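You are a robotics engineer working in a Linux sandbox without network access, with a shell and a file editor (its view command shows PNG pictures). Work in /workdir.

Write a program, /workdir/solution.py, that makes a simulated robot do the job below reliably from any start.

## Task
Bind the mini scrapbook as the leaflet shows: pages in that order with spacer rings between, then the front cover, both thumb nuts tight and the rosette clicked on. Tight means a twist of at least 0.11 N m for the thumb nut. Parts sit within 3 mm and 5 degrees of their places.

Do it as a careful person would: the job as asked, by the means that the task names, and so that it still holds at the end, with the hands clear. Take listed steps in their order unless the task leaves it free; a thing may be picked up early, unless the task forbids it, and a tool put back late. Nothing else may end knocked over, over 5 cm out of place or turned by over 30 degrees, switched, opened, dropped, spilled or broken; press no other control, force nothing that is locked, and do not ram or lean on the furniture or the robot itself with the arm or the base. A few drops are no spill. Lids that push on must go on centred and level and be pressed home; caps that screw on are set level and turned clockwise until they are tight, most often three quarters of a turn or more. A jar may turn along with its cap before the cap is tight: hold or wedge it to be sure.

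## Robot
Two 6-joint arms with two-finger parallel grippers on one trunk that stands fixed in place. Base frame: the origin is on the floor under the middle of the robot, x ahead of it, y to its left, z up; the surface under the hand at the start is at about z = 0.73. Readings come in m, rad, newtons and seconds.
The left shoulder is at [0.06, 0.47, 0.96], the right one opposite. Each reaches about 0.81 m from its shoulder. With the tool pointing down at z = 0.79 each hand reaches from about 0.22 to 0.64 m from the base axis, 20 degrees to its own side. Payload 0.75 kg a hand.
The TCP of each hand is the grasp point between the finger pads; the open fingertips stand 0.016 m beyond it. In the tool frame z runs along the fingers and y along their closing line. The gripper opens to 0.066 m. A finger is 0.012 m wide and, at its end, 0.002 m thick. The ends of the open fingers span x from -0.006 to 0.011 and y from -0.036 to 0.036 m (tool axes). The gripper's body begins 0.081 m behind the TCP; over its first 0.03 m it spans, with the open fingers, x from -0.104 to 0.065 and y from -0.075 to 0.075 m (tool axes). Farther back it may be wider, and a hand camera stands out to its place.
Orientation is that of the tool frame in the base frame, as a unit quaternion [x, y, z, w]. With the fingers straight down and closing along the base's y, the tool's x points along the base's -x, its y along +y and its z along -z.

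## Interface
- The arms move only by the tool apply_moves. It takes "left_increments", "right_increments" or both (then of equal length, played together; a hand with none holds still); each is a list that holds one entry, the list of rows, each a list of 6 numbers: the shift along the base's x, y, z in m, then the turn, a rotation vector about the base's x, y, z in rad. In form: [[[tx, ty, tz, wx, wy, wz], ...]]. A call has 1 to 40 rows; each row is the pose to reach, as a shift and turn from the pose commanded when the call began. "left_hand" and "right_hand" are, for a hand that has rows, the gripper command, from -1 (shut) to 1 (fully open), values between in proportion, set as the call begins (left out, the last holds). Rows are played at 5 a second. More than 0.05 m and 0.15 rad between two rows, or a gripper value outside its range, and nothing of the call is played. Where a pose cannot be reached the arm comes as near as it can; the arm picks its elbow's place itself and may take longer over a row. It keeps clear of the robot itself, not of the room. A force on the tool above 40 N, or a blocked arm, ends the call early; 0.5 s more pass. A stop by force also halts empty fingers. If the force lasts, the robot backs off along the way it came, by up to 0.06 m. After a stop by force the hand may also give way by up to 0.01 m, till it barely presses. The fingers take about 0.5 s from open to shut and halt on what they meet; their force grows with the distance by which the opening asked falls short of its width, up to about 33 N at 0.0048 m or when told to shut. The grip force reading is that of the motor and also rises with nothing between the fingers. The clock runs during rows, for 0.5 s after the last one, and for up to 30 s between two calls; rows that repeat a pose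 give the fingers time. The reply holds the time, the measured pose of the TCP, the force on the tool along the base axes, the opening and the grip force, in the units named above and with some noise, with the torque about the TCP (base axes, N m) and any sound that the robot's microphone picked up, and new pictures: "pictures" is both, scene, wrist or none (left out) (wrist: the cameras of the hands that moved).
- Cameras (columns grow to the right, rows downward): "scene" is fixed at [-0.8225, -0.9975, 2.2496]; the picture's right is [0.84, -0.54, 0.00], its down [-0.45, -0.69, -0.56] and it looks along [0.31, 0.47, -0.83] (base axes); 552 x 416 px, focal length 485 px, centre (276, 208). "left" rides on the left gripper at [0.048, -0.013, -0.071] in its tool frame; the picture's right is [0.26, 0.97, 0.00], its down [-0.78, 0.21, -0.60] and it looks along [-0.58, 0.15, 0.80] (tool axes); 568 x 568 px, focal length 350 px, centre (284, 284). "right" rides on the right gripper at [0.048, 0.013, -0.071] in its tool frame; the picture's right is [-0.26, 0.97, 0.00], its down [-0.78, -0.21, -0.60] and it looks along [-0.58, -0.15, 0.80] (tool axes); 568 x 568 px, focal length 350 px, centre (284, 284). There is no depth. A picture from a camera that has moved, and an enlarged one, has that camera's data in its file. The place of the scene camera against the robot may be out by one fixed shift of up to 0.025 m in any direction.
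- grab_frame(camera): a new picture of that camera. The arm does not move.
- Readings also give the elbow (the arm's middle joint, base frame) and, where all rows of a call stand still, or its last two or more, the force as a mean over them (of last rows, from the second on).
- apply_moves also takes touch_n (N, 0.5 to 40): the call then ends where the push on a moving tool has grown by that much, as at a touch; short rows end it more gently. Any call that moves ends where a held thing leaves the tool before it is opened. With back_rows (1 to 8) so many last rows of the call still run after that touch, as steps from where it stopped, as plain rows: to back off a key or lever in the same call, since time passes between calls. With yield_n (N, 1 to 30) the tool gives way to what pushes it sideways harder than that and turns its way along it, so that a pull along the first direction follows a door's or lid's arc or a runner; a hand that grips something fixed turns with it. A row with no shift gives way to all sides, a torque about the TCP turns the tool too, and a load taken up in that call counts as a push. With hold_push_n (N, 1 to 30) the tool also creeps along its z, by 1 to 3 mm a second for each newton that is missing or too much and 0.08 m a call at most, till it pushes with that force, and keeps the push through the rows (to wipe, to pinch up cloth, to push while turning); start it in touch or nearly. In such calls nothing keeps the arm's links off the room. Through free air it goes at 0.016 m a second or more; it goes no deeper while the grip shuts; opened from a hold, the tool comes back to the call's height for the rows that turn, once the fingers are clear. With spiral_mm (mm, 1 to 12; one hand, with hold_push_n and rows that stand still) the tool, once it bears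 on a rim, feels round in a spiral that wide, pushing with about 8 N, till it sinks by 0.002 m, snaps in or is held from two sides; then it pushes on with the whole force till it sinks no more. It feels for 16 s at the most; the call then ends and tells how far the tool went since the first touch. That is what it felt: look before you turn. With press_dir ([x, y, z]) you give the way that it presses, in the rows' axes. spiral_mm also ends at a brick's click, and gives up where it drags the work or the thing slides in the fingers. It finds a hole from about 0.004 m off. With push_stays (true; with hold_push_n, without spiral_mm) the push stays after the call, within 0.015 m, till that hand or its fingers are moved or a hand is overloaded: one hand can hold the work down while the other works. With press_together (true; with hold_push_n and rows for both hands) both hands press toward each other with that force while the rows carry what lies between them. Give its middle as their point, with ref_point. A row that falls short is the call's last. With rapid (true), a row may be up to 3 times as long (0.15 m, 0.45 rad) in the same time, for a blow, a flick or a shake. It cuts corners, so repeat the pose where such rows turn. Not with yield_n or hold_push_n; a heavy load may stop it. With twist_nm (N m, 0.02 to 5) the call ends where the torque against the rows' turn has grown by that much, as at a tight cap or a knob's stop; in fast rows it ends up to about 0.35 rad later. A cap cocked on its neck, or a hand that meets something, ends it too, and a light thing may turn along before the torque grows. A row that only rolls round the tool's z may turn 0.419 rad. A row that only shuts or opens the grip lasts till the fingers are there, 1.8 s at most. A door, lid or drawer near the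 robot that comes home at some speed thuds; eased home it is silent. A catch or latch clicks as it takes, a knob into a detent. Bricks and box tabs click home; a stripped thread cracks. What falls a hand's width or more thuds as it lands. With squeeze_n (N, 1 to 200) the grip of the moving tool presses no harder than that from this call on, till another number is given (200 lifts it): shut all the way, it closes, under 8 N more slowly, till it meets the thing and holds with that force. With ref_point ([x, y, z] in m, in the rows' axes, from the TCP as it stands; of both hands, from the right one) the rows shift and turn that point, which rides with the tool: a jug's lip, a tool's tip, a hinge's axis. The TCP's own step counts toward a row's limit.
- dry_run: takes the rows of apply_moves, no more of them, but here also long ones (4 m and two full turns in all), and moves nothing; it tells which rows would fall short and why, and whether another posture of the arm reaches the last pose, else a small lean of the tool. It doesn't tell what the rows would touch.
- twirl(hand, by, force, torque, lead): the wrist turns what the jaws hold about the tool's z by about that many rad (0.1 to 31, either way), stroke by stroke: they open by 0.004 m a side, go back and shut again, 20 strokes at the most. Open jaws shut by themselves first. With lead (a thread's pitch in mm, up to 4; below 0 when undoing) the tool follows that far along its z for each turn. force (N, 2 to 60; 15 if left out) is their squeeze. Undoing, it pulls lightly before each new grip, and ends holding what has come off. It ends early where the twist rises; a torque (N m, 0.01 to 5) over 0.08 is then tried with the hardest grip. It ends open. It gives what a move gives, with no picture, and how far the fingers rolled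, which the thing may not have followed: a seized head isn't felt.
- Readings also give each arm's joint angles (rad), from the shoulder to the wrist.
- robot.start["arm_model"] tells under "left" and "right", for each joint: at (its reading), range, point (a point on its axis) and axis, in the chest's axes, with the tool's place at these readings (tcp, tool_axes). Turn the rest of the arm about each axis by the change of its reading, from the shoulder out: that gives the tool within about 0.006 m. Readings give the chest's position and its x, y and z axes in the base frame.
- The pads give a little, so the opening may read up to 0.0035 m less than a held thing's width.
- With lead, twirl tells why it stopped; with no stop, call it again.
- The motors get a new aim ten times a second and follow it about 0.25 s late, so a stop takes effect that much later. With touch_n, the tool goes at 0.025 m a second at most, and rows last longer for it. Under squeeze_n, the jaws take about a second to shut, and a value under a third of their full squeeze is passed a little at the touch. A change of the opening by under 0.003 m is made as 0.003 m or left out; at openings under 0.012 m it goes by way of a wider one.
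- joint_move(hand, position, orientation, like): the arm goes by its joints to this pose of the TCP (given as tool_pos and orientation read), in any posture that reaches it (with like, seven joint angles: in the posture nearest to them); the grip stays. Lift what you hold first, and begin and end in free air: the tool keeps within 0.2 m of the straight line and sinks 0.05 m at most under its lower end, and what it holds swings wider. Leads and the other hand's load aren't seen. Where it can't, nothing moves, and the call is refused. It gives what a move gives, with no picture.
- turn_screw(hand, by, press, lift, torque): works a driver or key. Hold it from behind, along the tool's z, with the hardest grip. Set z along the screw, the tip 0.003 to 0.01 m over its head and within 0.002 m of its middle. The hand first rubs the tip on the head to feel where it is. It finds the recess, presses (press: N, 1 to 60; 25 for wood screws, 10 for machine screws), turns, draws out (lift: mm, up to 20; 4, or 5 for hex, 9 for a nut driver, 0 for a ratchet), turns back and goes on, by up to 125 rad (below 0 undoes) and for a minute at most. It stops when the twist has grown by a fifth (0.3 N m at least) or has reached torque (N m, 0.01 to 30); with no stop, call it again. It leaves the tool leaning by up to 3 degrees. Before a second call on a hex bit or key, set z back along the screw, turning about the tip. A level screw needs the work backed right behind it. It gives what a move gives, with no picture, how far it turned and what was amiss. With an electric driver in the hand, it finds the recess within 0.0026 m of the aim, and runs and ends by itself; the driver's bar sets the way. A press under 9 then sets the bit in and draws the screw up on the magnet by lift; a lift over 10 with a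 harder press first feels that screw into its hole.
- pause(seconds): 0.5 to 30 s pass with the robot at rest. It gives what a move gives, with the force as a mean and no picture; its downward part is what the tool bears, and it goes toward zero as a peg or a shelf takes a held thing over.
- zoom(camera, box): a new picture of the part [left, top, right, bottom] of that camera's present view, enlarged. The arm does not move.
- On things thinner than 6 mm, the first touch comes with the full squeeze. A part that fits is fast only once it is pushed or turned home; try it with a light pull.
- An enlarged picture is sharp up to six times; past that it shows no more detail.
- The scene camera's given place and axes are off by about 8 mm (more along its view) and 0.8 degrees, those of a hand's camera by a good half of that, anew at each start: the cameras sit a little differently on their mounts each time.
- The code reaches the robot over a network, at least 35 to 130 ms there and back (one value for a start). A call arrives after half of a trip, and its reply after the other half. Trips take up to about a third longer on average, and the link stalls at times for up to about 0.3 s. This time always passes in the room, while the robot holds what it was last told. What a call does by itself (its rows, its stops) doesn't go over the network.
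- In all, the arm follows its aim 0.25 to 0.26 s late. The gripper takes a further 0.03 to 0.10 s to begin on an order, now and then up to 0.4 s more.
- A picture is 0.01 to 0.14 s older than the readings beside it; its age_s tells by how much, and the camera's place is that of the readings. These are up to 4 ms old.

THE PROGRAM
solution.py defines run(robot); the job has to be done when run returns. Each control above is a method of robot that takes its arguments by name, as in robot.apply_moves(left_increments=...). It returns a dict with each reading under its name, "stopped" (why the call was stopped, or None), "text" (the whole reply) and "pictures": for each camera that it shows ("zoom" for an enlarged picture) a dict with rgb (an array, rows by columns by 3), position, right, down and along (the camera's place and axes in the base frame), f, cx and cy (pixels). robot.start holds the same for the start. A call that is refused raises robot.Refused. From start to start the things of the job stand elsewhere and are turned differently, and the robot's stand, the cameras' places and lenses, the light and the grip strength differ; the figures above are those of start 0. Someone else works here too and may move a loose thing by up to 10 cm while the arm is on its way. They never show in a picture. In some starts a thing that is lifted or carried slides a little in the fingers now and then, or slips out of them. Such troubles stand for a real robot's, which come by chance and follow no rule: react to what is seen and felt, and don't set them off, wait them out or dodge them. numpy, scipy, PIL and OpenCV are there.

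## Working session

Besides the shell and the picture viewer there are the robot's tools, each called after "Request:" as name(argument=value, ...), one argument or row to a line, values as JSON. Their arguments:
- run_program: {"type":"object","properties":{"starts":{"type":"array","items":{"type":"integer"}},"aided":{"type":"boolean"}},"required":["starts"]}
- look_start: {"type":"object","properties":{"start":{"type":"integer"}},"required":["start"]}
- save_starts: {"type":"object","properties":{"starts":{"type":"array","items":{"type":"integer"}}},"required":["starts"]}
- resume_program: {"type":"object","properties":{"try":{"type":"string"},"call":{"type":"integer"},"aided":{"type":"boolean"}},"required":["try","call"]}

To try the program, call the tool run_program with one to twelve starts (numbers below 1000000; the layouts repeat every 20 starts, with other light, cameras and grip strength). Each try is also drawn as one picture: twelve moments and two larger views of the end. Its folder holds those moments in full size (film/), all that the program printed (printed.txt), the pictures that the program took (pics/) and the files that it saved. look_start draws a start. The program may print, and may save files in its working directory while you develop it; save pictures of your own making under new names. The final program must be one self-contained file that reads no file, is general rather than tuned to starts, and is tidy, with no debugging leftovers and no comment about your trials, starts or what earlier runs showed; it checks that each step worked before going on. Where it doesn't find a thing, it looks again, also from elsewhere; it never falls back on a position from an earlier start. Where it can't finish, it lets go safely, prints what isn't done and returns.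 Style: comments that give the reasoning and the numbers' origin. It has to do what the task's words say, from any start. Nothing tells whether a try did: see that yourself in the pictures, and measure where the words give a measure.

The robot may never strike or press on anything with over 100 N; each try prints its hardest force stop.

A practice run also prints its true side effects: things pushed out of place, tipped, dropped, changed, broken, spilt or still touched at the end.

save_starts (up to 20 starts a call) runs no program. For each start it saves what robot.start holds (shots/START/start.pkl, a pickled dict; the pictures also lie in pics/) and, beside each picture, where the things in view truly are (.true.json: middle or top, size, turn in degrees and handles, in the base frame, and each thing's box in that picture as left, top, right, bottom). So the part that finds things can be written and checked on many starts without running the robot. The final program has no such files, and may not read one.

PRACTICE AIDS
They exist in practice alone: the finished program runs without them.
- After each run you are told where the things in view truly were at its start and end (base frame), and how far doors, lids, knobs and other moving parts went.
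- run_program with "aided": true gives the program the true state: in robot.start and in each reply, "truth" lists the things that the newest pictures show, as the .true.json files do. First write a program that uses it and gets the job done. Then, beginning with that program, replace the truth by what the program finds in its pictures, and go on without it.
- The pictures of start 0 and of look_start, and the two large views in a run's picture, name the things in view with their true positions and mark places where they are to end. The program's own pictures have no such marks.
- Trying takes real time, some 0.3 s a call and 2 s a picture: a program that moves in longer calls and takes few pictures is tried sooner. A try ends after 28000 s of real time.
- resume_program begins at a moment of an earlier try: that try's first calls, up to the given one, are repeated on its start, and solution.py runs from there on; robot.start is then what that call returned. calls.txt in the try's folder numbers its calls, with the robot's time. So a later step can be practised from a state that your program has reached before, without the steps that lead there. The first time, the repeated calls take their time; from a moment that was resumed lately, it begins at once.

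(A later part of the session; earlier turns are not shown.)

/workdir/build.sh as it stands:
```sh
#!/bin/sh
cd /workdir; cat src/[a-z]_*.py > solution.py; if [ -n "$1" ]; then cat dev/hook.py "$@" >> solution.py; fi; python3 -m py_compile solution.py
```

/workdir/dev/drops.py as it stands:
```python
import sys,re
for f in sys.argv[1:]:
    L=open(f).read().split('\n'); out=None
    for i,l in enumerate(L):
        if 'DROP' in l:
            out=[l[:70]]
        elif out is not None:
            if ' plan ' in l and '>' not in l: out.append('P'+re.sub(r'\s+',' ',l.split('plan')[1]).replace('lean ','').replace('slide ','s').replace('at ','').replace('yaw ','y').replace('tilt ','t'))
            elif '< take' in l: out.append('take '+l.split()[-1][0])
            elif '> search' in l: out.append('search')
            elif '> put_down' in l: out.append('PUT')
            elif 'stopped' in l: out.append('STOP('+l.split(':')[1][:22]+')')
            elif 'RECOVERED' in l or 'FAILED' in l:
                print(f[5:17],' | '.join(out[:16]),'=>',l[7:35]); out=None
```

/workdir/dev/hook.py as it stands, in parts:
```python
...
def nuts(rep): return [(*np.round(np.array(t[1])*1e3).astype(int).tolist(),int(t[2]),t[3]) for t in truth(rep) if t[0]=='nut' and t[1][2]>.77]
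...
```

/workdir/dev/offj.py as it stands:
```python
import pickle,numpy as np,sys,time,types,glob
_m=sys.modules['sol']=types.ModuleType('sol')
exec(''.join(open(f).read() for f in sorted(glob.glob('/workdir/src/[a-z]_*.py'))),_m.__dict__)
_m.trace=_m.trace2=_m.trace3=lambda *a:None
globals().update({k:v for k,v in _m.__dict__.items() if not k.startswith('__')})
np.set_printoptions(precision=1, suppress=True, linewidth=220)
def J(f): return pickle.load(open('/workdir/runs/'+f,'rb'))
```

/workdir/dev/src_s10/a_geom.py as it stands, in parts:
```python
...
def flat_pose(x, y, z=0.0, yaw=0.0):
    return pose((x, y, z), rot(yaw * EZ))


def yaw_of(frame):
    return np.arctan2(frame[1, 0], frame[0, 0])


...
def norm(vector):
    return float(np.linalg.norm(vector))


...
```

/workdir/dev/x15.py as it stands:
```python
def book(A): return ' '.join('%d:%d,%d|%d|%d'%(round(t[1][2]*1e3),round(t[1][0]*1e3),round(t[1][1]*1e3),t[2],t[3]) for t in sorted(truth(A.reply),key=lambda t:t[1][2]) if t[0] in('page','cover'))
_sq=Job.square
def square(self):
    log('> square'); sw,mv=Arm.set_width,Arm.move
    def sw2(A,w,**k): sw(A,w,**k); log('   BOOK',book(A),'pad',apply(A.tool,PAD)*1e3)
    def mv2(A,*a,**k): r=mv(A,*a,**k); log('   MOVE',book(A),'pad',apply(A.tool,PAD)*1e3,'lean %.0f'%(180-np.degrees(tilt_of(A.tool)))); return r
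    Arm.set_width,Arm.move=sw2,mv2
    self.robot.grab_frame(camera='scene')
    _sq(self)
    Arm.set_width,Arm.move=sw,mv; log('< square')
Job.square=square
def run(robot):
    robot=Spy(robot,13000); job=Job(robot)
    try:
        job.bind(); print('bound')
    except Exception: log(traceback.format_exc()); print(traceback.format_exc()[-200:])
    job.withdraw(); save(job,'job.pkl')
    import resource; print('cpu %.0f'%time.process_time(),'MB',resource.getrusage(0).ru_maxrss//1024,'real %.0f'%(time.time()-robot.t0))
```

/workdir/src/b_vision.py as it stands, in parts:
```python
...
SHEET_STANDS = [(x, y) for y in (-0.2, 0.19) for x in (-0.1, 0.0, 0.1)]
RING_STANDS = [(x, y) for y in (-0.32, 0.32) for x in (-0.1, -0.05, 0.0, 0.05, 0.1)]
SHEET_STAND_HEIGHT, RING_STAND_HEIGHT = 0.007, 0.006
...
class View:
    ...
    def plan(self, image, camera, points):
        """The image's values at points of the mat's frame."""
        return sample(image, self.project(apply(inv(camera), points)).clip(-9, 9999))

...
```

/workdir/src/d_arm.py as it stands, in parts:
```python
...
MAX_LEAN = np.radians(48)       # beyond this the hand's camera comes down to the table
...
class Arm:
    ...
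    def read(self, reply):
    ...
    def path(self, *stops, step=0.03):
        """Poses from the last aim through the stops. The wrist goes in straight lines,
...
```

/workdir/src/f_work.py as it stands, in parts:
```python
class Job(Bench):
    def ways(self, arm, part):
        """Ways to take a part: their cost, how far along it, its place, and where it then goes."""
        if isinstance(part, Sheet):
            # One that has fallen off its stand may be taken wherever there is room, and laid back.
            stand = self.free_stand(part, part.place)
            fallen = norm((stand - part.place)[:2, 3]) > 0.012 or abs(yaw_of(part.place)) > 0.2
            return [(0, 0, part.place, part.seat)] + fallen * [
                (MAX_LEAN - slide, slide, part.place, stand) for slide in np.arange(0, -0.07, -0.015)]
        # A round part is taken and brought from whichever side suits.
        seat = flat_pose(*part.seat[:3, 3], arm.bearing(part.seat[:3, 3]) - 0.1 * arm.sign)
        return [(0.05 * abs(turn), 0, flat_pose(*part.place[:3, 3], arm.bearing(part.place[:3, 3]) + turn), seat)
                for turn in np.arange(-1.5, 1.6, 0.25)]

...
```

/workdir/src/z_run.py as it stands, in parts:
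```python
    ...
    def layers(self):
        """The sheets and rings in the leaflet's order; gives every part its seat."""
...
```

```bash
cd /workdir && python3 - <<'E'
import sys; sys.path.insert(0,'dev'); from ed import *
sub(F,'''            fallen = norm((stand - part.place)[:2, 3]) > 0.012 or abs(yaw_of(part.place)) > 0.2
            return [(0, 0, part.place, part.seat)] + fallen * [
                (MAX_LEAN - slide, slide, part.place, stand) for slide in np.arange(0, -0.07, -0.015)]
''','''            fallen = norm((stand - part.place)[:2, 3]) > 0.012 or abs(yaw_of(part.place)) > 0.2
            return [(0, 0, part.place, part.seat)] + [(MAX_LEAN - slide, slide, part.place, stand)
                                                      for slide in np.arange(0, -0.07, -0.015) if fallen]
''')
E
cat > dev/t60.py <<'E'
exec(open('/workdir/dev/offj.py').read())
for f in ('036_start100','036_start106'):
    job=J(f+'/job.pkl')
    for i,S in enumerate(job.sheets): S.place=flat_pose(*SHEET_STANDS[i],SHEET_STAND_HEIGHT)
    for i,R in enumerate(job.rings): R.place=flat_pose(*RING_STANDS[i],RING_STAND_HEIGHT)
    job.nuts[0].place=flat_pose(-.075,.05,.006); job.nuts[1].place=flat_pose(-.075,-.05,.006); job.rosette.place=flat_pose(-.075,0,.006)
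    L=job.layers()
    for P in L+job.nuts:
        t=time.time(); a,l,s=job.plan(P,[]); print(P.name,a.side,'%.0f'%np.degrees(l),s,'%.2f'%(time.time()-t))
    S=job.sheets[1]; S.place=flat_pose(.03,-.2,.0,.1); t=time.time(); a,l,s=job.plan(S,[]); print(a.side,l,s,time.time()-t)
E
python3 dev/t60.py && ./build.sh dev/x18.py
```

```text
pink page right 25 0 0.15
spacer ring right 21 0 2.47
spacer ring left 15 0 1.38
yellow page right 25 0 0.14
spacer ring right 21 0 2.36
spacer ring left 15 0 0.95
green page right 25 0 0.14
spacer ring right 21 0 2.36
spacer ring left 15 0 0.94
blue page left 17 0 0.10
spacer ring left 15 0 0.94
spacer ring right 21 0 2.10
purple page left 17 0 0.09
spacer ring left 15 0 0.93
spacer ring right 21 0 2.08
front cover left 17 0 0.08
thumb nut left 15 0 1.40
thumb nut left 15 0 1.37
right 0.1 -0.015 0.19791126251220703
pink page right 26 0 0.09
spacer ring right 25 0 1.60
spacer ring left 25 0 1.93
yellow page right 26 0 0.09
spacer ring right 25 0 1.57
spacer ring left 25 0 1.88
green page right 26 0 0.09
spacer ring right 25 0 1.56
spacer ring left 25 0 1.77
blue page left 39 0 0.16
spacer ring left 25 0 1.40
spacer ring right 25 0 1.45
purple page left 39 0 0.15
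spacer ring left 25 0 1.41
spacer ring right 25 0 1.33
front cover left 39 0 0.12
thumb nut right 25 0 1.47
thumb nut right 19 0 1.36
right 0.1 -0.015 0.1598355770111084
```

Request:
run_program(
  starts=[260,261,266,278],
  aided=true,
)

```text
start 260: the program ran to its end; ended at 685 s after 582 calls; force stops 0; side effects: none; picture: runs/042_start260/film.png
truly, at the start (base frame, m): photo page middle [0.433, -0.22, 0.759], turned -90.0 degrees; spacer ring middle [0.333, 0.3, 0.757], turned -90.0 degrees; spacer ring middle [0.333, -0.34, 0.757], turned -90.0 degrees; photo page middle [0.533, 0.17, 0.759], turned -90.0 degrees; spacer ring middle [0.383, 0.3, 0.757], turned -90.0 degrees; spacer ring middle [0.383, -0.34, 0.757], turned -90.0 degrees; photo page middle [0.333, -0.22, 0.759], turned -90.0 degrees; spacer ring middle [0.433, 0.3, 0.757], turned -90.0 degrees; spacer ring middle [0.433, -0.34, 0.757], turned -90.0 degrees; photo page middle [0.333, 0.17, 0.759], turned -90.0 degrees; spacer ring middle [0.483, -0.34, 0.757], turned -90.0 degrees; photo page middle [0.533, -0.22, 0.759], turned -90.0 degrees; spacer ring middle [0.533, 0.3, 0.757], turned -90.0 degrees; spacer ring middle [0.533, -0.34, 0.757], turned -90.0 degrees; front cover middle [0.433, 0.17, 0.758], turned -90.0 degrees; thumb nut middle [0.358, 0.045, 0.753], turned 90.0 degrees
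truly, at the end (base frame, m): photo page middle [0.433, -0.221, 0.759], turned -90.0 degrees; spacer ring middle [0.333, 0.3, 0.757], turned -90.0 degrees; spacer ring middle [0.333, -0.34, 0.757], turned -90.0 degrees; photo page middle [0.532, 0.171, 0.759], turned -90.0 degrees; spacer ring middle [0.383, 0.3, 0.757], turned -90.0 degrees; spacer ring middle [0.383, -0.34, 0.757], turned -90.0 degrees; photo page middle [0.335, -0.22, 0.759], turned -90.0 degrees; spacer ring middle [0.433, 0.3, 0.757], turned -90.0 degrees; spacer ring middle [0.433, -0.34, 0.757], turned -90.0 degrees; photo page middle [0.333, 0.169, 0.759], turned -90.0 degrees; spacer ring middle [0.483, 0.3, 0.757], turned -90.0 degrees; spacer ring middle [0.483, -0.34, 0.757], turned -90.0 degrees; photo page middle [0.535, -0.221, 0.759], turned -90.0 degrees; spacer ring middle [0.533, 0.3, 0.757], turned -90.0 degrees; spacer ring middle [0.533, -0.34, 0.757], turned -90.0 degrees; front cover middle [0.433, 0.17, 0.758], turned -90.0 degrees
[1, 0, 1, 1, 1, 1, 1, 1, 1]

start 261: the program ran to its end; ended at 721 s after 590 calls; force stops 0; side effects: none; picture: runs/042_start261/film.png
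truly, at the start (base frame, m): photo page middle [0.383, -0.27, 0.759], turned -90.0 degrees; photo page middle [0.483, 0.12, 0.759], turned -90.0 degrees; spacer ring middle [0.333, 0.25, 0.757], turned -90.0 degrees; photo page middle [0.283, -0.27, 0.759], turned -90.0 degrees; spacer ring middle [0.383, 0.25, 0.757], turned -90.0 degrees; spacer ring middle [0.383, -0.39, 0.757], turned -90.0 degrees; photo page middle [0.283, 0.12, 0.759], turned -90.0 degrees; spacer ring middle [0.433, 0.25, 0.757], turned -90.0 degrees; spacer ring middle [0.433, -0.39, 0.757], turned -90.0 degrees; photo page middle [0.483, -0.27, 0.759], turned -90.0 degrees; spacer ring middle [0.483, 0.25, 0.757], turned -90.0 degrees; spacer ring middle [0.483, -0.39, 0.757], turned -90.0 degrees; front cover middle [0.383, 0.12, 0.758], turned -90.0 degrees; thumb nut middle [0.308, -0.005, 0.753], turned 90.0 degrees; back cover middle [0.428, -0.075, 0.778], turned -90.0 degrees; binding board middle [0.383, -0.07, 0.744], turned -90.0 degrees
truly, at the end (base frame, m): photo page middle [0.383, -0.27, 0.759], turned -90.0 degrees; spacer ring middle [0.283, -0.39, 0.757], turned -90.0 degrees; photo page middle [0.483, 0.122, 0.759], turned -90.0 degrees; spacer ring middle [0.333, -0.39, 0.757], turned -90.0 degrees; photo page middle [0.284, -0.27, 0.759], turned -90.0 degrees; spacer ring middle [0.383, -0.39, 0.757], turned -90.0 degrees; photo page middle [0.282, 0.119, 0.759], turned -90.0 degrees; spacer ring middle [0.433, -0.39, 0.757], turned -90.0 degrees; photo page middle [0.483, -0.271, 0.759], turned -90.0 degrees; spacer ring middle [0.483, -0.39, 0.757], turned -90.0 degrees; front cover middle [0.382, 0.119, 0.758], turned -90.0 degrees; thumb nut middle [0.308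, -0.005, 0.753], turned 90.0 degrees; thumb nut middle [0.308, -0.065, 0.753], turned 90.0 degrees; snap rosette middle [0.29, -0.14, 0.757], turned -81.0 degrees; binding board middle [0.383, -0.07, 0.744], turned -90.0 degrees; back cover middle [0.428, -0.075, 0.778], turned -90.0 degrees
[1, 1, 1, 1, 1, 1, 1, 1, 1]

start 266: the program ran to its end; ended at 658 s after 577 calls; force stops 0; side effects: none; picture: runs/042_start266/film.png
truly, at the start (base frame, m): photo page middle [0.483, -0.27, 0.759], turned -90.0 degrees; spacer ring middle [0.383, 0.25, 0.757], turned -90.0 degrees; spacer ring middle [0.383, -0.39, 0.757], turned -90.0 degrees; photo page middle [0.583, 0.12, 0.759], turned -90.0 degrees; spacer ring middle [0.433, 0.25, 0.757], turned -90.0 degrees; spacer ring middle [0.433, -0.39, 0.757], turned -90.0 degrees; photo page middle [0.383, -0.27, 0.759], turned -90.0 degrees; spacer ring middle [0.483, -0.39, 0.757], turned -90.0 degrees; photo page middle [0.383, 0.12, 0.759], turned -90.0 degrees; spacer ring middle [0.533, 0.25, 0.757], turned -90.0 degrees; spacer ring middle [0.533, -0.39, 0.757], turned -90.0 degrees; photo page middle [0.583, -0.27, 0.759], turned -90.0 degrees; spacer ring middle [0.583, 0.25, 0.757], turned -90.0 degrees; spacer ring middle [0.583, -0.39, 0.757], turned -90.0 degrees; front cover middle [0.483, 0.12, 0.758], turned -90.0 degrees; thumb nut middle [0.391, 0.008, 0.753], turned 1.0 degrees
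truly, at the end (base frame, m): photo page middle [0.483, -0.271, 0.759], turned -90.0 degrees; spacer ring middle [0.383, 0.25, 0.757], turned -90.0 degrees; spacer ring middle [0.383, -0.39, 0.757], turned -90.0 degrees; photo page middle [0.549, 0.126, 0.758], turned -78.0 degrees; spacer ring middle [0.433, 0.25, 0.757], turned -90.0 degrees; spacer ring middle [0.433, -0.39, 0.757], turned -90.0 degrees; photo page middle [0.384, -0.27, 0.759], turned -90.0 degrees; spacer ring middle [0.483, 0.25, 0.757], turned -90.0 degrees; spacer ring middle [0.483, -0.39, 0.757], turned -90.0 degrees; photo page middle [0.382, 0.122, 0.759], turned -90.0 degrees; spacer ring middle [0.533, 0.25, 0.757], turned -90.0 degrees; spacer ring middle [0.533, -0.39, 0.757], turned -90.0 degrees; photo page middle [0.583, -0.272, 0.759], turned -90.0 degrees; spacer ring middle [0.583, 0.25, 0.757], turned -90.0 degrees; spacer ring middle [0.583, -0.39, 0.757], turned -90.0 degrees; front cover middle [0.496, 0.115, 0.758], turned -80.0 degrees
[1, 1, 1, 1, 1, 'F', 1, 0, 0]

start 278: the program ran to its end; ended at 709 s after 580 calls; force stops 0; side effects: none; picture: runs/042_start278/film.png
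truly, at the start (base frame, m): photo page middle [0.433, -0.169, 0.759], turned -90.0 degrees; spacer ring middle [0.333, 0.35, 0.757], turned -90.0 degrees; spacer ring middle [0.333, -0.29, 0.757], turned -90.0 degrees; photo page middle [0.533, 0.221, 0.759], turned -90.0 degrees; spacer ring middle [0.383, 0.35, 0.757], turned -90.0 degrees; spacer ring middle [0.383, -0.29, 0.757], turned -90.0 degrees; photo page middle [0.333, -0.169, 0.759], turned -90.0 degrees; spacer ring middle [0.433, -0.29, 0.757], turned -90.0 degrees; photo page middle [0.333, 0.221, 0.759], turned -90.0 degrees; spacer ring middle [0.483, -0.29, 0.757], turned -90.0 degrees; photo page middle [0.533, -0.169, 0.759], turned -90.0 degrees; spacer ring middle [0.533, 0.35, 0.757], turned -90.0 degrees; spacer ring middle [0.533, -0.29, 0.757], turned -90.0 degrees; front cover middle [0.433, 0.22, 0.758], turned -90.0 degrees; thumb nut middle [0.358, 0.095, 0.753], turned 90.0 degrees; thumb nut middle [0.358, 0.035, 0.753], turned 90.0 degrees
truly, at the end (base frame, m): photo page middle [0.433, -0.17, 0.759], turned -90.0 degrees; spacer ring middle [0.333, 0.35, 0.757], turned -90.0 degrees; spacer ring middle [0.333, -0.29, 0.757], turned -90.0 degrees; photo page middle [0.533, 0.221, 0.759], turned -90.0 degrees; spacer ring middle [0.383, 0.35, 0.757], turned -90.0 degrees; spacer ring middle [0.383, -0.29, 0.757], turned -90.0 degrees; photo page middle [0.333, -0.17, 0.759], turned -90.0 degrees; spacer ring middle [0.433, 0.35, 0.757], turned -90.0 degrees; spacer ring middle [0.433, -0.29, 0.757], turned -90.0 degrees; photo page middle [0.334, 0.219, 0.759], turned -90.0 degrees; spacer ring middle [0.483, 0.35, 0.757], turned -90.0 degrees; spacer ring middle [0.483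, -0.29, 0.757], turned -90.0 degrees; photo page middle [0.532, -0.172, 0.759], turned -90.0 degrees; spacer ring middle [0.533, 0.35, 0.757], turned -90.0 degrees; spacer ring middle [0.533, -0.29, 0.757], turned -90.0 degrees; front cover middle [0.434, 0.22, 0.758], turned -90.0 degrees
[1, 1, 1, 1, 1, 1, 0, 1, 1]
```

```bash
cd /workdir && python3 dev/drops.py runs/042_start266/log.txt | cut -c1-700; grep -A5 FAILED runs/042_start266/log.txt | cut -c1-200; ./build.sh dev/x15.py
```

```text
042_start266   71.7 DROP green page [-24.7  20.6  50.5] -3 | P right 26 s0 [ -99.8 -200.3 6.6] y-0 t0 | search | P right 6 s-45 [-122.4 -180.5 -0. ] y-1 t11 | take T | PUT | P right 26 s0 [-100. -200. 7.] y0 t0 | take T => RECOVERED relays 1 in 45 s
042_start266  145.2 DROP blue page [-22.2  -8.4  73.5] -1 | P left 39 s0 [-99.9 189.6 6.9] y-0 t0 | search | P left 6 s-30 [-122.7 183.1 5.5] y-1 t12 | take T | PUT | P left 39 s0 [-100. 190. 7.] y0 t0 | take T => RECOVERED relays 1 in 39 s
042_start266  210.8 DROP purple page [-26.2 -20.9  76.7] 0 | P right 26 s0 [ 100.4 -199.8 7.1] y0 t0 | search | P right 26 s0 [ 72.8 -219.7 5. ] y-0 t11 | take T | PUT | P right 26 s0 [ 100. -200. 7.] y0 t0 | take T => RECOVERED relays 1 in 41 s
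042_start266  280.3 DROP front cover [-33.1 -13.5  60.4] 2 | P left 39 s0 [ -0. 189.5 6.2] y-0 t0 | search | P left 6 s-45 [-32.5 177.5 3.5] y2 t7 | take T | PUT | P left 39 s0 [ 0. 190. 7.] y0 t0 | take T => RECOVERED relays 1 in 41 s
042_start266  348.9 DROP pink page [ 29.6 -22.3  71.3] -4 | P right 26 s0 [ -0. -199.8 6.7] y-0 t0 | search | P right 26 s0 [ 26.1 -223.1 5.3] y-4 t10 | take T | PUT | P right 26 s0 [ 0. -200. 7.] y0 t0 | take T => RECOVERED relays 1 in 40 s
042_start266  416.6 DROP yellow page [-34.7 -10.   69.2] 5 | P left 39 s0 [100.2 189.5 6.5] y0 t0 | search | P left 39 s0 [ 66.7 182.8 0.1] y7 t11 | STOP( the held thing left t) | take F | P left 29 s-60 [ 65.4 182.2 4.9] y7 t10 | P left 25 s-45 [ 69.9 179. -0.5] y12 t14 | P left 29 s-60 [ 69.1 183.3 -1.1] y12 t15 | take F | P left 25 s-45 [ 69.1 183.3 -0.9] y12 t15 | take F | P left 39 s0 [ 70. 181.7 -1.4] y10 t19 | search | P left 39 s0 [ 69. 196.3 -0.9] y13 t8 | search => FAILED tattr(x,'side','')) f
042_start266  511.2 DROP green page [ 32.1 -22.3  74.9] 8 | P right 26 s0 [ -99.1 -200.5 6.4] y-0 t0 | search | P right 26 s0 [ -68.6 -222.3 -1.4] y8 t6 | take T | PUT | P right 26 s0 [-100. -200. 7.] y0 t0 | take T => RECOVERED relays 1 in 39 s
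042_start266  578.1 DROP blue page [15.4  6.1 59.6] 8 | P left 39 s0 [-99.4 189.8 6.5] y1 t0 | search | P left 39 s0 [-84.9 196.1 6.6] y7 t0 | take T => RECOVERED relays 0 in 19 s
042_start266  624.6 DROP purple page [-19.1 -10.   76.9] -9 | P right 26 s0 [ 101. -201.3 7. ] y-0 t0 | search | P right 26 s0 [ 82.8 -211. 7. ] y-8 t0 | take T => RECOVERED relays 0 in 19 s
 493.6 FAILED tattr(x,'side','')) for x in a]); r=f(self,*a,**k)
                                                                          ~^^^^^^^^^^^^^
  File "solution.py", line 1424, in pick
    raise Unfinished(f"the {part.name} could not be picked up")
sol.Unfinished: the yellow page could not be picked up
```

Request:
run_program(
  starts=[280,281,282,283,284,286,287,289,290,295,296,298],
  aided=true,
)

```text
start 280: the program ran to its end; ended at 1209 s after 929 calls; force stops 0; side effects: none; picture: runs/043_start280/film.png
truly, at the start (base frame, m): photo page middle [0.433, -0.22, 0.759], turned -90.0 degrees; spacer ring middle [0.333, 0.3, 0.757], turned -90.0 degrees; spacer ring middle [0.333, -0.34, 0.757], turned -90.0 degrees; photo page middle [0.533, 0.17, 0.759], turned -90.0 degrees; spacer ring middle [0.383, 0.3, 0.757], turned -90.0 degrees; spacer ring middle [0.383, -0.34, 0.757], turned -90.0 degrees; photo page middle [0.333, -0.22, 0.759], turned -90.0 degrees; spacer ring middle [0.433, 0.3, 0.757], turned -90.0 degrees; spacer ring middle [0.433, -0.34, 0.757], turned -90.0 degrees; photo page middle [0.333, 0.17, 0.759], turned -90.0 degrees; spacer ring middle [0.483, 0.3, 0.757], turned -90.0 degrees; spacer ring middle [0.483, -0.34, 0.757], turned -90.0 degrees; photo page middle [0.533, -0.22, 0.759], turned -90.0 degrees; spacer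 ring middle [0.533, -0.34, 0.757], turned -90.0 degrees; front cover middle [0.433, 0.17, 0.758], turned -90.0 degrees; thumb nut middle [0.358, 0.045, 0.753], turned 90.0 degrees
truly, at the end (base frame, m): photo page middle [0.478, -0.025, 0.755], turned -89.0 degrees; photo page middle [0.477, -0.024, 0.764], turned -90.0 degrees; photo page middle [0.477, -0.023, 0.773], turned -90.0 degrees; photo page middle [0.477, -0.023, 0.782], turned -90.0 degrees; photo page middle [0.477, -0.024, 0.791], turned -91.0 degrees; front cover middle [0.477, -0.024, 0.799], turned -90.0 degrees; snap rosette middle [0.477, -0.072, 0.808], turned 88.0 degrees; binding board middle [0.433, -0.02, 0.744], turned -90.0 degrees; back cover middle [0.478, -0.025, 0.778], turned -90.0 degrees; pink baby t-shirt middle [0.66, -0.566, 0.752], its own corners (two of the hem, then the upper outer ends) [[0.707, -0.593, 0.732], [0.647, -0.623, 0.732], [0.612, -0.595, 0.731], [0.738, -0.499, 0.731]], the middle of its top edge [0.631, -0.573, 0.76], 28% lying open
bound
cpu 45 MB 149 real 3544

start 281: the program ran to its end; ended at 1130 s after 915 calls; force stops 0; side effects: none; picture: runs/043_start281/film.png
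truly, at the start (base frame, m): photo page middle [0.383, -0.27, 0.759], turned -90.0 degrees; photo page middle [0.483, 0.12, 0.759], turned -90.0 degrees; spacer ring middle [0.333, 0.25, 0.757], turned -90.0 degrees; spacer ring middle [0.333, -0.39, 0.757], turned -90.0 degrees; photo page middle [0.283, -0.27, 0.759], turned -90.0 degrees; spacer ring middle [0.383, 0.25, 0.757], turned -90.0 degrees; spacer ring middle [0.383, -0.39, 0.757], turned -90.0 degrees; photo page middle [0.283, 0.12, 0.759], turned -90.0 degrees; spacer ring middle [0.433, 0.25, 0.757], turned -90.0 degrees; spacer ring middle [0.433, -0.39, 0.757], turned -90.0 degrees; photo page middle [0.483, -0.27, 0.759], turned -90.0 degrees; spacer ring middle [0.483, -0.39, 0.757], turned -90.0 degrees; front cover middle [0.383, 0.12, 0.758], turned -90.0 degrees; back cover middle [0.428, -0.075, 0.778], turned -90.0 degrees; binding board middle [0.383, -0.07, 0.744], turned -90.0 degrees; mini scrapbook leaflet middle [0.672, -0.135, 0.863], turned -84.0 degrees
truly, at the end (base frame, m): photo page middle [0.428, -0.075, 0.755], turned -90.0 degrees; photo page middle [0.428, -0.075, 0.764], turned -90.0 degrees; photo page middle [0.428, -0.075, 0.773], turned -90.0 degrees; photo page middle [0.427, -0.075, 0.782], turned -90.0 degrees; photo page middle [0.428, -0.075, 0.791], turned -89.0 degrees; front cover middle [0.429, -0.075, 0.799], turned -88.0 degrees; snap rosette middle [0.43, -0.123, 0.808], turned -130.0 degrees; binding board middle [0.383, -0.07, 0.744], turned -90.0 degrees; back cover middle [0.428, -0.076, 0.778], turned -90.0 degrees; pink baby t-shirt middle [0.61, -0.616, 0.752], its own corners (two of the hem, then the upper outer ends) [[0.657, -0.643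, 0.732], [0.597, -0.673, 0.732], [0.562, -0.645, 0.731], [0.688, -0.549, 0.731]], the middle of its top edge [0.581, -0.623, 0.76], 28% lying open; mini scrapbook leaflet middle [0.672, -0.135, 0.863], turned -84.0 degrees
bound
cpu 41 MB 146 real 2922

start 282: the program ran to its end; ended at 1061 s after 887 calls; force stops 0; side effects: none; picture: runs/043_start282/film.png
truly, at the start (base frame, m): photo page middle [0.383, -0.219, 0.759], turned -90.0 degrees; spacer ring middle [0.283, -0.34, 0.757], turned -90.0 degrees; photo page middle [0.483, 0.171, 0.759], turned -90.0 degrees; spacer ring middle [0.333, 0.3, 0.757], turned -90.0 degrees; spacer ring middle [0.333, -0.34, 0.757], turned -90.0 degrees; photo page middle [0.283, -0.219, 0.759], turned -90.0 degrees; spacer ring middle [0.383, 0.3, 0.757], turned -90.0 degrees; spacer ring middle [0.383, -0.34, 0.757], turned -90.0 degrees; photo page middle [0.283, 0.171, 0.759], turned -90.0 degrees; spacer ring middle [0.433, 0.3, 0.757], turned -90.0 degrees; spacer ring middle [0.433, -0.34, 0.757], turned -90.0 degrees; photo page middle [0.483, -0.219, 0.759], turned -90.0 degrees; spacer ring middle [0.483, -0.34, 0.757], turned -90.0 degrees; front cover middle [0.383, 0.17, 0.758], turned -90.0 degrees; thumb nut middle [0.308, 0.045, 0.753], turned 90.0 degrees; snap rosette middle [0.31, -0.093, 0.757], turned 46.0 degrees
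truly, at the end (base frame, m): photo page middle [0.428, -0.025, 0.755], turned -91.0 degrees; photo page middle [0.427, -0.024, 0.764], turned -91.0 degrees; photo page middle [0.427, -0.024, 0.773], turned -91.0 degrees; photo page middle [0.427, -0.024, 0.782], turned -91.0 degrees; photo page middle [0.427, -0.024, 0.791], turned -91.0 degrees; front cover middle [0.427, -0.024, 0.799], turned -90.0 degrees; thumb nut middle [0.41, 0.031, 0.804], turned 105.0 degrees; thumb nut middle [0.447, 0.031, 0.804], turned 75.0 degrees; snap rosette middle [0.427, -0.072, 0.808], turned 42.0 degrees; pink baby t-shirt middle [0.61, -0.566, 0.752], its own corners (two of the hem, then the upper outer ends) [[0.657, -0.593, 0.732], [0.597, -0.623, 0.732], [0.562, -0.595, 0.731], [0.689, -0.499, 0.731]], the middle of its top edge [0.581, -0.573, 0.76], 28% lying open; binding board middle [0.383, -0.02, 0.744], turned -90.0 degrees; back cover middle [0.428, -0.025, 0.778], turned -91.0 degrees
bound
cpu 43 MB 149 real 2617

start 283: the program ran to its end; ended at 1034 s after 856 calls; force stops 0; side effects: none; picture: runs/043_start283/film.png
truly, at the start (base frame, m): photo page middle [0.383, -0.219, 0.759], turned -90.0 degrees; spacer ring middle [0.283, -0.34, 0.757], turned -90.0 degrees; photo page middle [0.483, 0.171, 0.759], turned -90.0 degrees; spacer ring middle [0.333, 0.3, 0.757], turned -90.0 degrees; spacer ring middle [0.333, -0.34, 0.757], turned -90.0 degrees; photo page middle [0.283, -0.219, 0.759], turned -90.0 degrees; spacer ring middle [0.383, 0.3, 0.757], turned -90.0 degrees; spacer ring middle [0.383, -0.34, 0.757], turned -90.0 degrees; photo page middle [0.283, 0.171, 0.759], turned -90.0 degrees; spacer ring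 middle [0.433, 0.3, 0.757], turned -90.0 degrees; spacer ring middle [0.433, -0.34, 0.757], turned -90.0 degrees; photo page middle [0.483, -0.219, 0.759], turned -90.0 degrees; spacer ring middle [0.483, -0.34, 0.757], turned -90.0 degrees; front cover middle [0.383, 0.17, 0.758], turned -90.0 degrees; thumb nut middle [0.308, 0.045, 0.753], turned 90.0 degrees; thumb nut middle [0.308, -0.015, 0.753], turned 90.0 degrees
truly, at the end (base frame, m): photo page middle [0.428, -0.025, 0.755], turned -91.0 degrees; photo page middle [0.427, -0.024, 0.764], turned -90.0 degrees; photo page middle [0.427, -0.024, 0.773], turned -90.0 degrees; photo page middle [0.428, -0.024, 0.782], turned -90.0 degrees; photo page middle [0.427, -0.024, 0.791], turned -90.0 degrees; front cover middle [0.428, -0.024, 0.799], turned -89.0 degrees; thumb nut middle [0.447, 0.031, 0.804], turned 90.0 degrees; snap rosette middle [0.428, -0.072, 0.808], turned 61.0 degrees; pink baby t-shirt middle [0.61, -0.566, 0.752], its own corners (two of the hem, then the upper outer ends) [[0.657, -0.593, 0.732], [0.597, -0.623, 0.732], [0.562, -0.595, 0.731], [0.689, -0.499, 0.731]], the middle of its top edge [0.581, -0.573, 0.76], 28% lying open; binding board middle [0.383, -0.02, 0.744], turned -90.0 degrees; back cover middle [0.428, -0.025, 0.778], turned -90.0 degrees
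bound
cpu 39 MB 148 real 2560

start 284: the program ran to its end; ended at 1087 s after 940 calls; force stops 0; side effects: none; picture: runs/043_start284/film.png
truly, at the start (base frame, m): photo page middle [0.383, -0.27, 0.759], turned -90.0 degrees; spacer ring middle [0.283, 0.25, 0.757], turned -90.0 degrees; photo page middle [0.483, 0.12, 0.759], turned -90.0 degrees; spacer ring middle [0.333, 0.25, 0.757], turned -90.0 degrees; spacer ring middle [0.333, -0.39, 0.757], turned -90.0 degrees; photo page middle [0.283, -0.27, 0.759], turned -90.0 degrees; spacer ring middle [0.383, 0.25, 0.757], turned -90.0 degrees; spacer ring middle [0.383, -0.39, 0.757], turned -90.0 degrees; photo page middle [0.283, 0.12, 0.759], turned -90.0 degrees; spacer ring middle [0.433, -0.39, 0.757], turned -90.0 degrees; photo page middle [0.483, -0.27, 0.759], turned -90.0 degrees; spacer ring middle [0.483, -0.39, 0.757], turned -90.0 degrees; front cover middle [0.383, 0.12, 0.758], turned -90.0 degrees; thumb nut middle [0.308, -0.005, 0.753], turned 90.0 degrees; thumb nut middle [0.308, -0.065, 0.753], turned 90.0 degrees; snap rosette middle [0.308, -0.132, 0.757], turned 90.0 degrees
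truly, at the end (base frame, m): photo page middle [0.428, -0.076, 0.755], turned -90.0 degrees; photo page middle [0.426, -0.075, 0.764], turned -90.0 degrees; photo page middle [0.425, -0.075, 0.773], turned -91.0 degrees; photo page middle [0.425, -0.075, 0.782], turned -91.0 degrees; photo page middle [0.426, -0.075, 0.791], turned -91.0 degrees; front cover middle [0.427, -0.075, 0.799], turned -90.0 degrees; snap rosette middle [0.427, -0.123, 0.808], turned 65.0 degrees; binding board middle [0.383, -0.07, 0.744], turned -90.0 degrees; back cover middle [0.427, -0.076, 0.778], turned -90.0 degrees; mini scrapbook leaflet middle [0.699, -0.16, 0.863], turned -97.0 degrees; pink baby t-shirt middle [0.61, -0.616, 0.752], its own corners (two of the hem, then the upper outer ends) [[0.657, -0.643, 0.732], [0.597, -0.673, 0.732], [0.562, -0.645, 0.731], [0.688, -0.549, 0.731]], the middle of its top edge [0.581, -0.623, 0.76], 28% lying open
bound
cpu 47 MB 148 real 2766

start 286: the program ran to its end; ended at 1170 s after 916 calls; force stops 0; side effects: none; picture: runs/043_start286/film.png
truly, at the start (base frame, m): photo page middle [0.483, -0.27, 0.759], turned -90.0 degrees; spacer ring middle [0.383, 0.25, 0.757], turned -90.0 degrees; spacer ring middle [0.383, -0.39, 0.757], turned -90.0 degrees; photo page middle [0.583, 0.12, 0.759], turned -90.0 degrees; spacer ring middle [0.433, 0.25, 0.757], turned -90.0 degrees; spacer ring middle [0.433, -0.39, 0.757], turned -90.0 degrees; photo page middle [0.383, -0.27, 0.759], turned -90.0 degrees; spacer ring middle [0.483, -0.39, 0.757], turned -90.0 degrees; photo page middle [0.383, 0.12, 0.759], turned -90.0 degrees; spacer ring middle [0.533, 0.25, 0.757], turned -90.0 degrees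; spacer ring middle [0.533, -0.39, 0.757], turned -90.0 degrees; photo page middle [0.583, -0.27, 0.759], turned -90.0 degrees; spacer ring middle [0.583, 0.25, 0.757], turned -90.0 degrees; spacer ring middle [0.583, -0.39, 0.757], turned -90.0 degrees; front cover middle [0.483, 0.12, 0.758], turned -90.0 degrees; thumb nut middle [0.391, 0.008, 0.753], turned 1.0 degrees
truly, at the end (base frame, m): photo page middle [0.528, -0.075, 0.755], turned -89.0 degrees; photo page middle [0.526, -0.075, 0.764], turned -91.0 degrees; photo page middle [0.526, -0.075, 0.773], turned -90.0 degrees; photo page middle [0.526, -0.075, 0.782], turned -90.0 degrees; photo page middle [0.526, -0.074, 0.791], turned -89.0 degrees; front cover middle [0.529, -0.075, 0.799], turned -88.0 degrees; snap rosette middle [0.53, -0.123, 0.808], turned 87.0 degrees; binding board middle [0.482, -0.07, 0.744], turned -90.0 degrees; back cover middle [0.528, -0.075, 0.778], turned -89.0 degrees
bound
cpu 40 MB 148 real 4973

start 287: the program ran to its end; ended at 1069 s after 910 calls; force stops 0; side effects: none; picture: runs/043_start287/film.png
truly, at the start (base frame, m): photo page middle [0.383, -0.22, 0.759], turned -90.0 degrees; spacer ring middle [0.283, 0.3, 0.757], turned -90.0 degrees; photo page middle [0.483, 0.17, 0.759], turned -90.0 degrees; spacer ring middle [0.333, 0.3, 0.757], turned -90.0 degrees; photo page middle [0.283, -0.22, 0.759], turned -90.0 degrees; spacer ring middle [0.383, 0.3, 0.757], turned -90.0 degrees; spacer ring middle [0.383, -0.34, 0.757], turned -90.0 degrees; photo page middle [0.283, 0.17, 0.759], turned -90.0 degrees; spacer ring middle [0.433, -0.34, 0.757], turned -90.0 degrees; photo page middle [0.483, -0.22, 0.759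], turned -90.0 degrees; spacer ring middle [0.483, -0.34, 0.757], turned -90.0 degrees; front cover middle [0.383, 0.17, 0.758], turned -90.0 degrees; thumb nut middle [0.308, 0.045, 0.753], turned 90.0 degrees; thumb nut middle [0.308, -0.015, 0.753], turned 90.0 degrees; snap rosette middle [0.308, -0.082, 0.757], turned 90.0 degrees; back cover middle [0.428, -0.025, 0.778], turned -90.0 degrees
truly, at the end (base frame, m): photo page middle [0.428, -0.025, 0.755], turned -89.0 degrees; photo page middle [0.427, -0.025, 0.764], turned -90.0 degrees; photo page middle [0.427, -0.024, 0.773], turned -89.0 degrees; photo page middle [0.427, -0.024, 0.782], turned -90.0 degrees; photo page middle [0.427, -0.023, 0.791], turned -89.0 degrees; front cover middle [0.426, -0.024, 0.799], turned -90.0 degrees; snap rosette middle [0.426, -0.072, 0.808], turned 86.0 degrees; binding board middle [0.383, -0.02, 0.744], turned -90.0 degrees; back cover middle [0.427, -0.025, 0.778], turned -89.0 degrees; pink baby t-shirt middle [0.61, -0.566, 0.752], its own corners (two of the hem, then the upper outer ends) [[0.657, -0.593, 0.732], [0.597, -0.623, 0.732], [0.562, -0.595, 0.731], [0.688, -0.499, 0.731]], the middle of its top edge [0.581, -0.573, 0.76], 28% lying open
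bound
cpu 41 MB 146 real 2718

start 289: the program ran to its end; ended at 1178 s after 951 calls; force stops 0; side effects: none; picture: runs/043_start289/film.png
truly, at the start (base frame, m): photo page middle [0.483, -0.27, 0.759], turned -90.0 degrees; spacer ring middle [0.383, 0.25, 0.757], turned -90.0 degrees; spacer ring middle [0.383, -0.39, 0.757], turned -90.0 degrees; photo page middle [0.583, 0.12, 0.759], turned -90.0 degrees; spacer ring middle [0.433, 0.25, 0.757], turned -90.0 degrees; spacer ring middle [0.433, -0.39, 0.757], turned -90.0 degrees; photo page middle [0.383, -0.27, 0.759], turned -90.0 degrees; spacer ring middle [0.483, 0.25, 0.757], turned -90.0 degrees; spacer ring middle [0.483, -0.39, 0.757], turned -90.0 degrees; photo page middle [0.383, 0.12, 0.759], turned -90.0 degrees; spacer ring middle [0.533, 0.25, 0.757], turned -90.0 degrees; spacer ring middle [0.533, -0.39, 0.757], turned -90.0 degrees; photo page middle [0.583, -0.27, 0.759], turned -90.0 degrees; spacer ring middle [0.583, 0.25, 0.757], turned -90.0 degrees; spacer ring middle [0.583, -0.39, 0.757], turned -90.0 degrees; front cover middle [0.483, 0.12, 0.758], turned -90.0 degrees
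truly, at the end (base frame, m): photo page middle [0.528, -0.075, 0.755], turned -91.0 degrees; photo page middle [0.527, -0.075, 0.764], turned -92.0 degrees; photo page middle [0.527, -0.075, 0.773], turned -92.0 degrees; photo page middle [0.527, -0.074, 0.782], turned -91.0 degrees; photo page middle [0.527, -0.074, 0.791], turned -91.0 degrees; front cover middle [0.528, -0.075, 0.799], turned -90.0 degrees; thumb nut middle [0.51, -0.019, 0.804], turned 111.0 degrees; snap rosette middle [0.527, -0.123, 0.808], turned -35.0 degrees; binding board middle [0.483, -0.07, 0.744], turned -90.0 degrees; back cover middle [0.528, -0.075, 0.778], turned -91.0 degrees
bound
cpu 48 MB 146 real 4456

start 290: the program ran to its end; ended at 21 s after 18 calls; force stops 0; side effects: none; picture: runs/043_start290/film.png
truly, at the start (base frame, m): photo page middle [0.433, -0.27, 0.759], turned -90.0 degrees; spacer ring middle [0.333, 0.25, 0.757], turned -90.0 degrees; spacer ring middle [0.333, -0.39, 0.757], turned -90.0 degrees; photo page middle [0.533, 0.12, 0.759], turned -90.0 degrees; spacer ring middle [0.383, 0.25, 0.757], turned -90.0 degrees; spacer ring middle [0.383, -0.39, 0.757], turned -90.0 degrees; photo page middle [0.333, -0.27, 0.759], turned -90.0 degrees; spacer ring middle [0.433, 0.25, 0.757], turned -90.0 degrees; spacer ring middle [0.433, -0.39, 0.757], turned -90.0 degrees; photo page middle [0.333, 0.12, 0.759], turned -90.0 degrees; spacer ring middle [0.483, 0.25, 0.757], turned -90.0 degrees; spacer ring middle [0.483, -0.39, 0.757], turned -90.0 degrees; photo page middle [0.533, -0.27, 0.759], turned -90.0 degrees; spacer ring middle [0.533, 0.25, 0.757], turned -90.0 degrees; spacer ring middle [0.533, -0.39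, 0.757], turned -90.0 degrees; front cover middle [0.433, 0.12, 0.758], turned -90.0 degrees
truly, at the end (base frame, m): photo page middle [0.433, -0.27, 0.759], turned -90.0 degrees; spacer ring middle [0.333, 0.25, 0.757], turned -90.0 degrees; spacer ring middle [0.333, -0.39, 0.757], turned -90.0 degrees; photo page middle [0.533, 0.12, 0.759], turned -90.0 degrees; spacer ring middle [0.383, 0.25, 0.757], turned -90.0 degrees; spacer ring middle [0.383, -0.39, 0.757], turned -90.0 degrees; photo page middle [0.333, -0.27, 0.759], turned -90.0 degrees; spacer ring middle [0.433, 0.25, 0.757], turned -90.0 degrees; spacer ring middle [0.433, -0.39, 0.757], turned -90.0 degrees; photo page middle [0.333, 0.12, 0.759], turned -90.0 degrees; spacer ring middle [0.483, 0.25, 0.757], turned -90.0 degrees; spacer ring middle [0.483, -0.39, 0.757], turned -90.0 degrees; photo page middle [0.533, -0.27, 0.759], turned -90.0 degrees; spacer ring middle [0.533, 0.25, 0.757], turned -90.0 degrees; spacer ring middle [0.533, -0.39, 0.757], turned -90.0 degrees; front cover middle [0.433, 0.12, 0.758], turned -90.0 degrees
", line 1797, in prepare
    self.find_kit(arm)
    ~~~~~~~~~~~~~^^^^^
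  File "solution.py", line 1291, in find_kit
    raise Unfinished("the kit was not found")
sol.Unfinished: the kit was not found

cpu 4 MB 147 real 22

start 295: the program ran to its end; ended at 1375 s after 1024 calls; force stops 0; side effects: none; picture: runs/043_start295/film.png
truly, at the start (base frame, m): photo page middle [0.483, -0.22, 0.759], turned -90.0 degrees; spacer ring middle [0.383, 0.3, 0.757], turned -90.0 degrees; spacer ring middle [0.383, -0.34, 0.757], turned -90.0 degrees; photo page middle [0.583, 0.17, 0.759], turned -90.0 degrees; spacer ring middle [0.433, 0.3, 0.757], turned -90.0 degrees; spacer ring middle [0.433, -0.34, 0.757], turned -90.0 degrees; photo page middle [0.383, -0.22, 0.759], turned -90.0 degrees; spacer ring middle [0.483, -0.34, 0.757], turned -90.0 degrees; photo page middle [0.383, 0.17, 0.759], turned -90.0 degrees; spacer ring middle [0.533, -0.34, 0.757], turned -90.0 degrees; photo page middle [0.583, -0.22, 0.759], turned -90.0 degrees; spacer ring middle [0.583, 0.3, 0.757], turned -90.0 degrees; spacer ring middle [0.583, -0.34, 0.757], turned -90.0 degrees; front cover middle [0.483, 0.17, 0.758], turned -90.0 degrees; thumb nut middle [0.408, 0.045, 0.753], turned 90.0 degrees; thumb nut middle [0.408, -0.015, 0.753], turned 90.0 degrees
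truly, at the end (base frame, m): photo page middle [0.528, -0.025, 0.755], turned -89.0 degrees; photo page middle [0.527, -0.024, 0.764], turned -89.0 degrees; photo page middle [0.527, -0.025, 0.773], turned -89.0 degrees; photo page middle [0.526, -0.024, 0.782], turned -90.0 degrees; photo page middle [0.528, -0.025, 0.791], turned -89.0 degrees; front cover middle [0.528, -0.026, 0.799], turned -89.0 degrees; snap rosette middle [0.53, -0.073, 0.808], turned -155.0 degrees; binding board middle [0.483, -0.02, 0.744], turned -90.0 degrees; back cover middle [0.527, -0.025, 0.778], turned -89.0 degrees
bound
cpu 56 MB 148 real 5498

start 296: the program ran to its end; ended at 1098 s after 836 calls; force stops 0; side effects: none; picture: runs/043_start296/film.png
truly, at the start (base frame, m): photo page middle [0.483, -0.27, 0.759], turned -90.0 degrees; spacer ring middle [0.383, 0.25, 0.757], turned -90.0 degrees; spacer ring middle [0.383, -0.39, 0.757], turned -90.0 degrees; photo page middle [0.583, 0.12, 0.759], turned -90.0 degrees; spacer ring middle [0.433, 0.25, 0.757], turned -90.0 degrees; spacer ring middle [0.433, -0.39, 0.757], turned -90.0 degrees; photo page middle [0.383, -0.27, 0.759], turned -90.0 degrees; spacer ring middle [0.483, 0.25, 0.757], turned -90.0 degrees; spacer ring middle [0.483, -0.39, 0.757], turned -90.0 degrees; photo page middle [0.383, 0.12, 0.759], turned -90.0 degrees; spacer ring middle [0.533, 0.25, 0.757], turned -90.0 degrees; spacer ring middle [0.533, -0.39, 0.757], turned -90.0 degrees; photo page middle [0.583, -0.27, 0.759], turned -90.0 degrees; spacer ring middle [0.583, 0.25, 0.757], turned -90.0 degrees; spacer ring middle [0.583, -0.39, 0.757], turned -90.0 degrees; front cover middle [0.483,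 0.12, 0.758], turned -90.0 degrees
truly, at the end (base frame, m): photo page middle [0.528, -0.074, 0.755], turned -90.0 degrees; photo page middle [0.527, -0.074, 0.764], turned -90.0 degrees; photo page middle [0.527, -0.074, 0.773], turned -89.0 degrees; photo page middle [0.527, -0.074, 0.782], turned -89.0 degrees; photo page middle [0.527, -0.074, 0.791], turned -88.0 degrees; front cover middle [0.528, -0.075, 0.799], turned -88.0 degrees; thumb nut middle [0.508, -0.019, 0.804], turned 59.0 degrees; snap rosette middle [0.53, -0.122, 0.808], turned 42.0 degrees; binding board middle [0.483, -0.07, 0.744], turned -90.0 degrees; back cover middle [0.528, -0.075, 0.778], turned -89.0 degrees
bound
cpu 41 MB 147 real 4308

start 298: the program ran to its end; ended at 1207 s after 1001 calls; force stops 0; side effects: none; picture: runs/043_start298/film.png
truly, at the start (base frame, m): photo page middle [0.433, -0.17, 0.759], turned -90.0 degrees; spacer ring middle [0.333, 0.35, 0.757], turned -90.0 degrees; spacer ring middle [0.333, -0.29, 0.757], turned -90.0 degrees; photo page middle [0.533, 0.22, 0.759], turned -90.0 degrees; spacer ring middle [0.383, 0.35, 0.757], turned -90.0 degrees; spacer ring middle [0.383, -0.29, 0.757], turned -90.0 degrees; photo page middle [0.333, -0.17, 0.759], turned -90.0 degrees; spacer ring middle [0.433, -0.29, 0.757], turned -90.0 degrees; photo page middle [0.333, 0.22, 0.759], turned -90.0 degrees; spacer ring middle [0.483, -0.29, 0.757], turned -90.0 degrees; photo page middle [0.533, -0.17, 0.759], turned -90.0 degrees; spacer ring middle [0.533, 0.35, 0.757], turned -90.0 degrees; spacer ring middle [0.533, -0.29, 0.757], turned -90.0 degrees; front cover middle [0.433, 0.22, 0.758], turned -90.0 degrees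; thumb nut middle [0.358, 0.095, 0.753], turned 90.0 degrees; thumb nut middle [0.358, 0.035, 0.753], turned 90.0 degrees
truly, at the end (base frame, m): photo page middle [0.478, 0.025, 0.755], turned -89.0 degrees; photo page middle [0.476, 0.026, 0.764], turned -90.0 degrees; photo page middle [0.476, 0.026, 0.773], turned -90.0 degrees; photo page middle [0.476, 0.026, 0.782], turned -91.0 degrees; photo page middle [0.476, 0.026, 0.791], turned -91.0 degrees; front cover middle [0.476, 0.025, 0.799], turned -90.0 degrees; thumb nut middle [0.496, 0.081, 0.804], turned 65.0 degrees; thumb nut middle [0.458, 0.081, 0.804], turned 62.0 degrees; snap rosette middle [0.476, -0.023, 0.808], turned 105.0 degrees; pink baby t-shirt middle [0.66, -0.516, 0.752], its own corners (two of the hem, then the upper outer ends) [[0.707, -0.543, 0.732], [0.647, -0.573, 0.732], [0.612, -0.545, 0.731], [0.738, -0.449, 0.731]], the middle of its top edge [0.631, -0.523, 0.76], 28% lying open; binding board middle [0.433, 0.03, 0.744], turned -90.0 degrees; back cover middle [0.478, 0.025, 0.778], turned -89.0 degrees
bound
cpu 51 MB 145 real 3406
```

```bash
cd /workdir && cat runs/043_start290/log.txt | cut -c1-200 | head -30; ls runs/043_start290/pics | head -30; cat dev/off.py | head -30
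```

```text
   0.0 PIC 0
   0.0 PIC 1
   5.2 TRUTH page(433,-270,759|-90|0) ring(333,250,757|-90|0) ring(333,-390,757|-90|0) page(533,120,759|-90|0) ring(383,250,757|-90|0) ring(383,-390,757|-90|0) page(333,-270,759|-90|0) ring(433,250,75
   5.2 PIC 2
   7.3 TRUTH ring(433,-390,757|-90|0)
   7.3 PIC 3
   9.4 PIC 4
  11.8 TRUTH nut(358,-65,753|90|0) rosette(358,-132,757|90|0)
  11.8 PIC 5
  14.4 PIC 6
  17.0 PIC 7
  17.0 Traceback (most recent call last):
  File "solution.py", line 1952, in run
    job.bind(); print('bound')
    ~~~~~~~~^^
  File "solution.py", line 1823, in bind
    self.prepare()
    ~~~~~~~~~~~~^^
  File "solution.py", line 1797, in prepare
    self.find_kit(arm)
    ~~~~~~~~~~~~~^^^^^
  File "solution.py", line 1291, in find_kit
    raise Unfinished("the kit was not found")
sol.Unfinished: the kit was not found

  18.7   width 66.0 -> 66.0 force 0.0
000_left.json
000_left.png
000_right.json
000_right.png
000_scene.json
000_scene.png
006_right.json
006_right.png
008_right.json
008_right.png
010_right.json
010_right.png
013_right.json
013_right.png
015_right.json
015_right.png
018_right.json
018_right.png
import pickle,numpy as np,sys,time,types,glob
_g={}; exec(''.join(open(f).read() for f in sorted(glob.glob('/workdir/src/[a-d]_*.py'))),_g); globals().update({k:v for k,v in _g.items() if not k.startswith('__')})
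np.set_printoptions(precision=1, suppress=True, linewidth=220)
def V(p):
    v=View(dict(rgb=p['rgb'],f=p['f'],cx=p['c'][0]+.5,cy=p['c'][1]+.5),p['grey']); mount=inv(p['tool'])@p['cam']; margin=1.5*MM
    for side in (-1, 1):
        corners = np.array([(x + (margin if x > 0 else -margin), side * (p['width'] / 2 + y + (margin if y else -margin)), z + margin * (z > 0)) for x, y, z in FINGER])
        v.hide(apply(inv(mount), corners))
    return v
def draw(v,cam,thing,place,others=(),col=(0,255,0),im=None):
    im=v.rgb[...,::-1].copy() if im is None else im; old=thing.place; thing.place=place
    for q in v.project(apply(inv(cam),visible_edges([thing],cam[:3,3],others)['at'])):
        if abs(q).max()<9999: cv2.circle(im,tuple(np.round(q*16).astype(int)),16,col,-1,cv2.LINE_AA,4)
    thing.place=old; return im
def tw(a,b): return to_twist(inv(a)@b)*np.r_[[1e3]*3,[57.3]*3]
def views(path):
    out=[]; f=open(path,'rb')
    while True:
        try: p=pickle.load(f)
        except Exception: return out
        p['rgb']=cv2.imdecode(p['jpg'],1)[...,::-1].copy(); out.append(p)
def tile(ims,name,cols=3,size=400):
    ims=[cv2.resize(i,(size,size),interpolation=cv2.INTER_AREA) for i in ims]
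    while len(ims)%cols: ims.append(ims[0]*0)
    cv2.imwrite(name,np.vstack([np.hstack(ims[i:i+cols]) for i in range(0,len(ims),cols)]))
```

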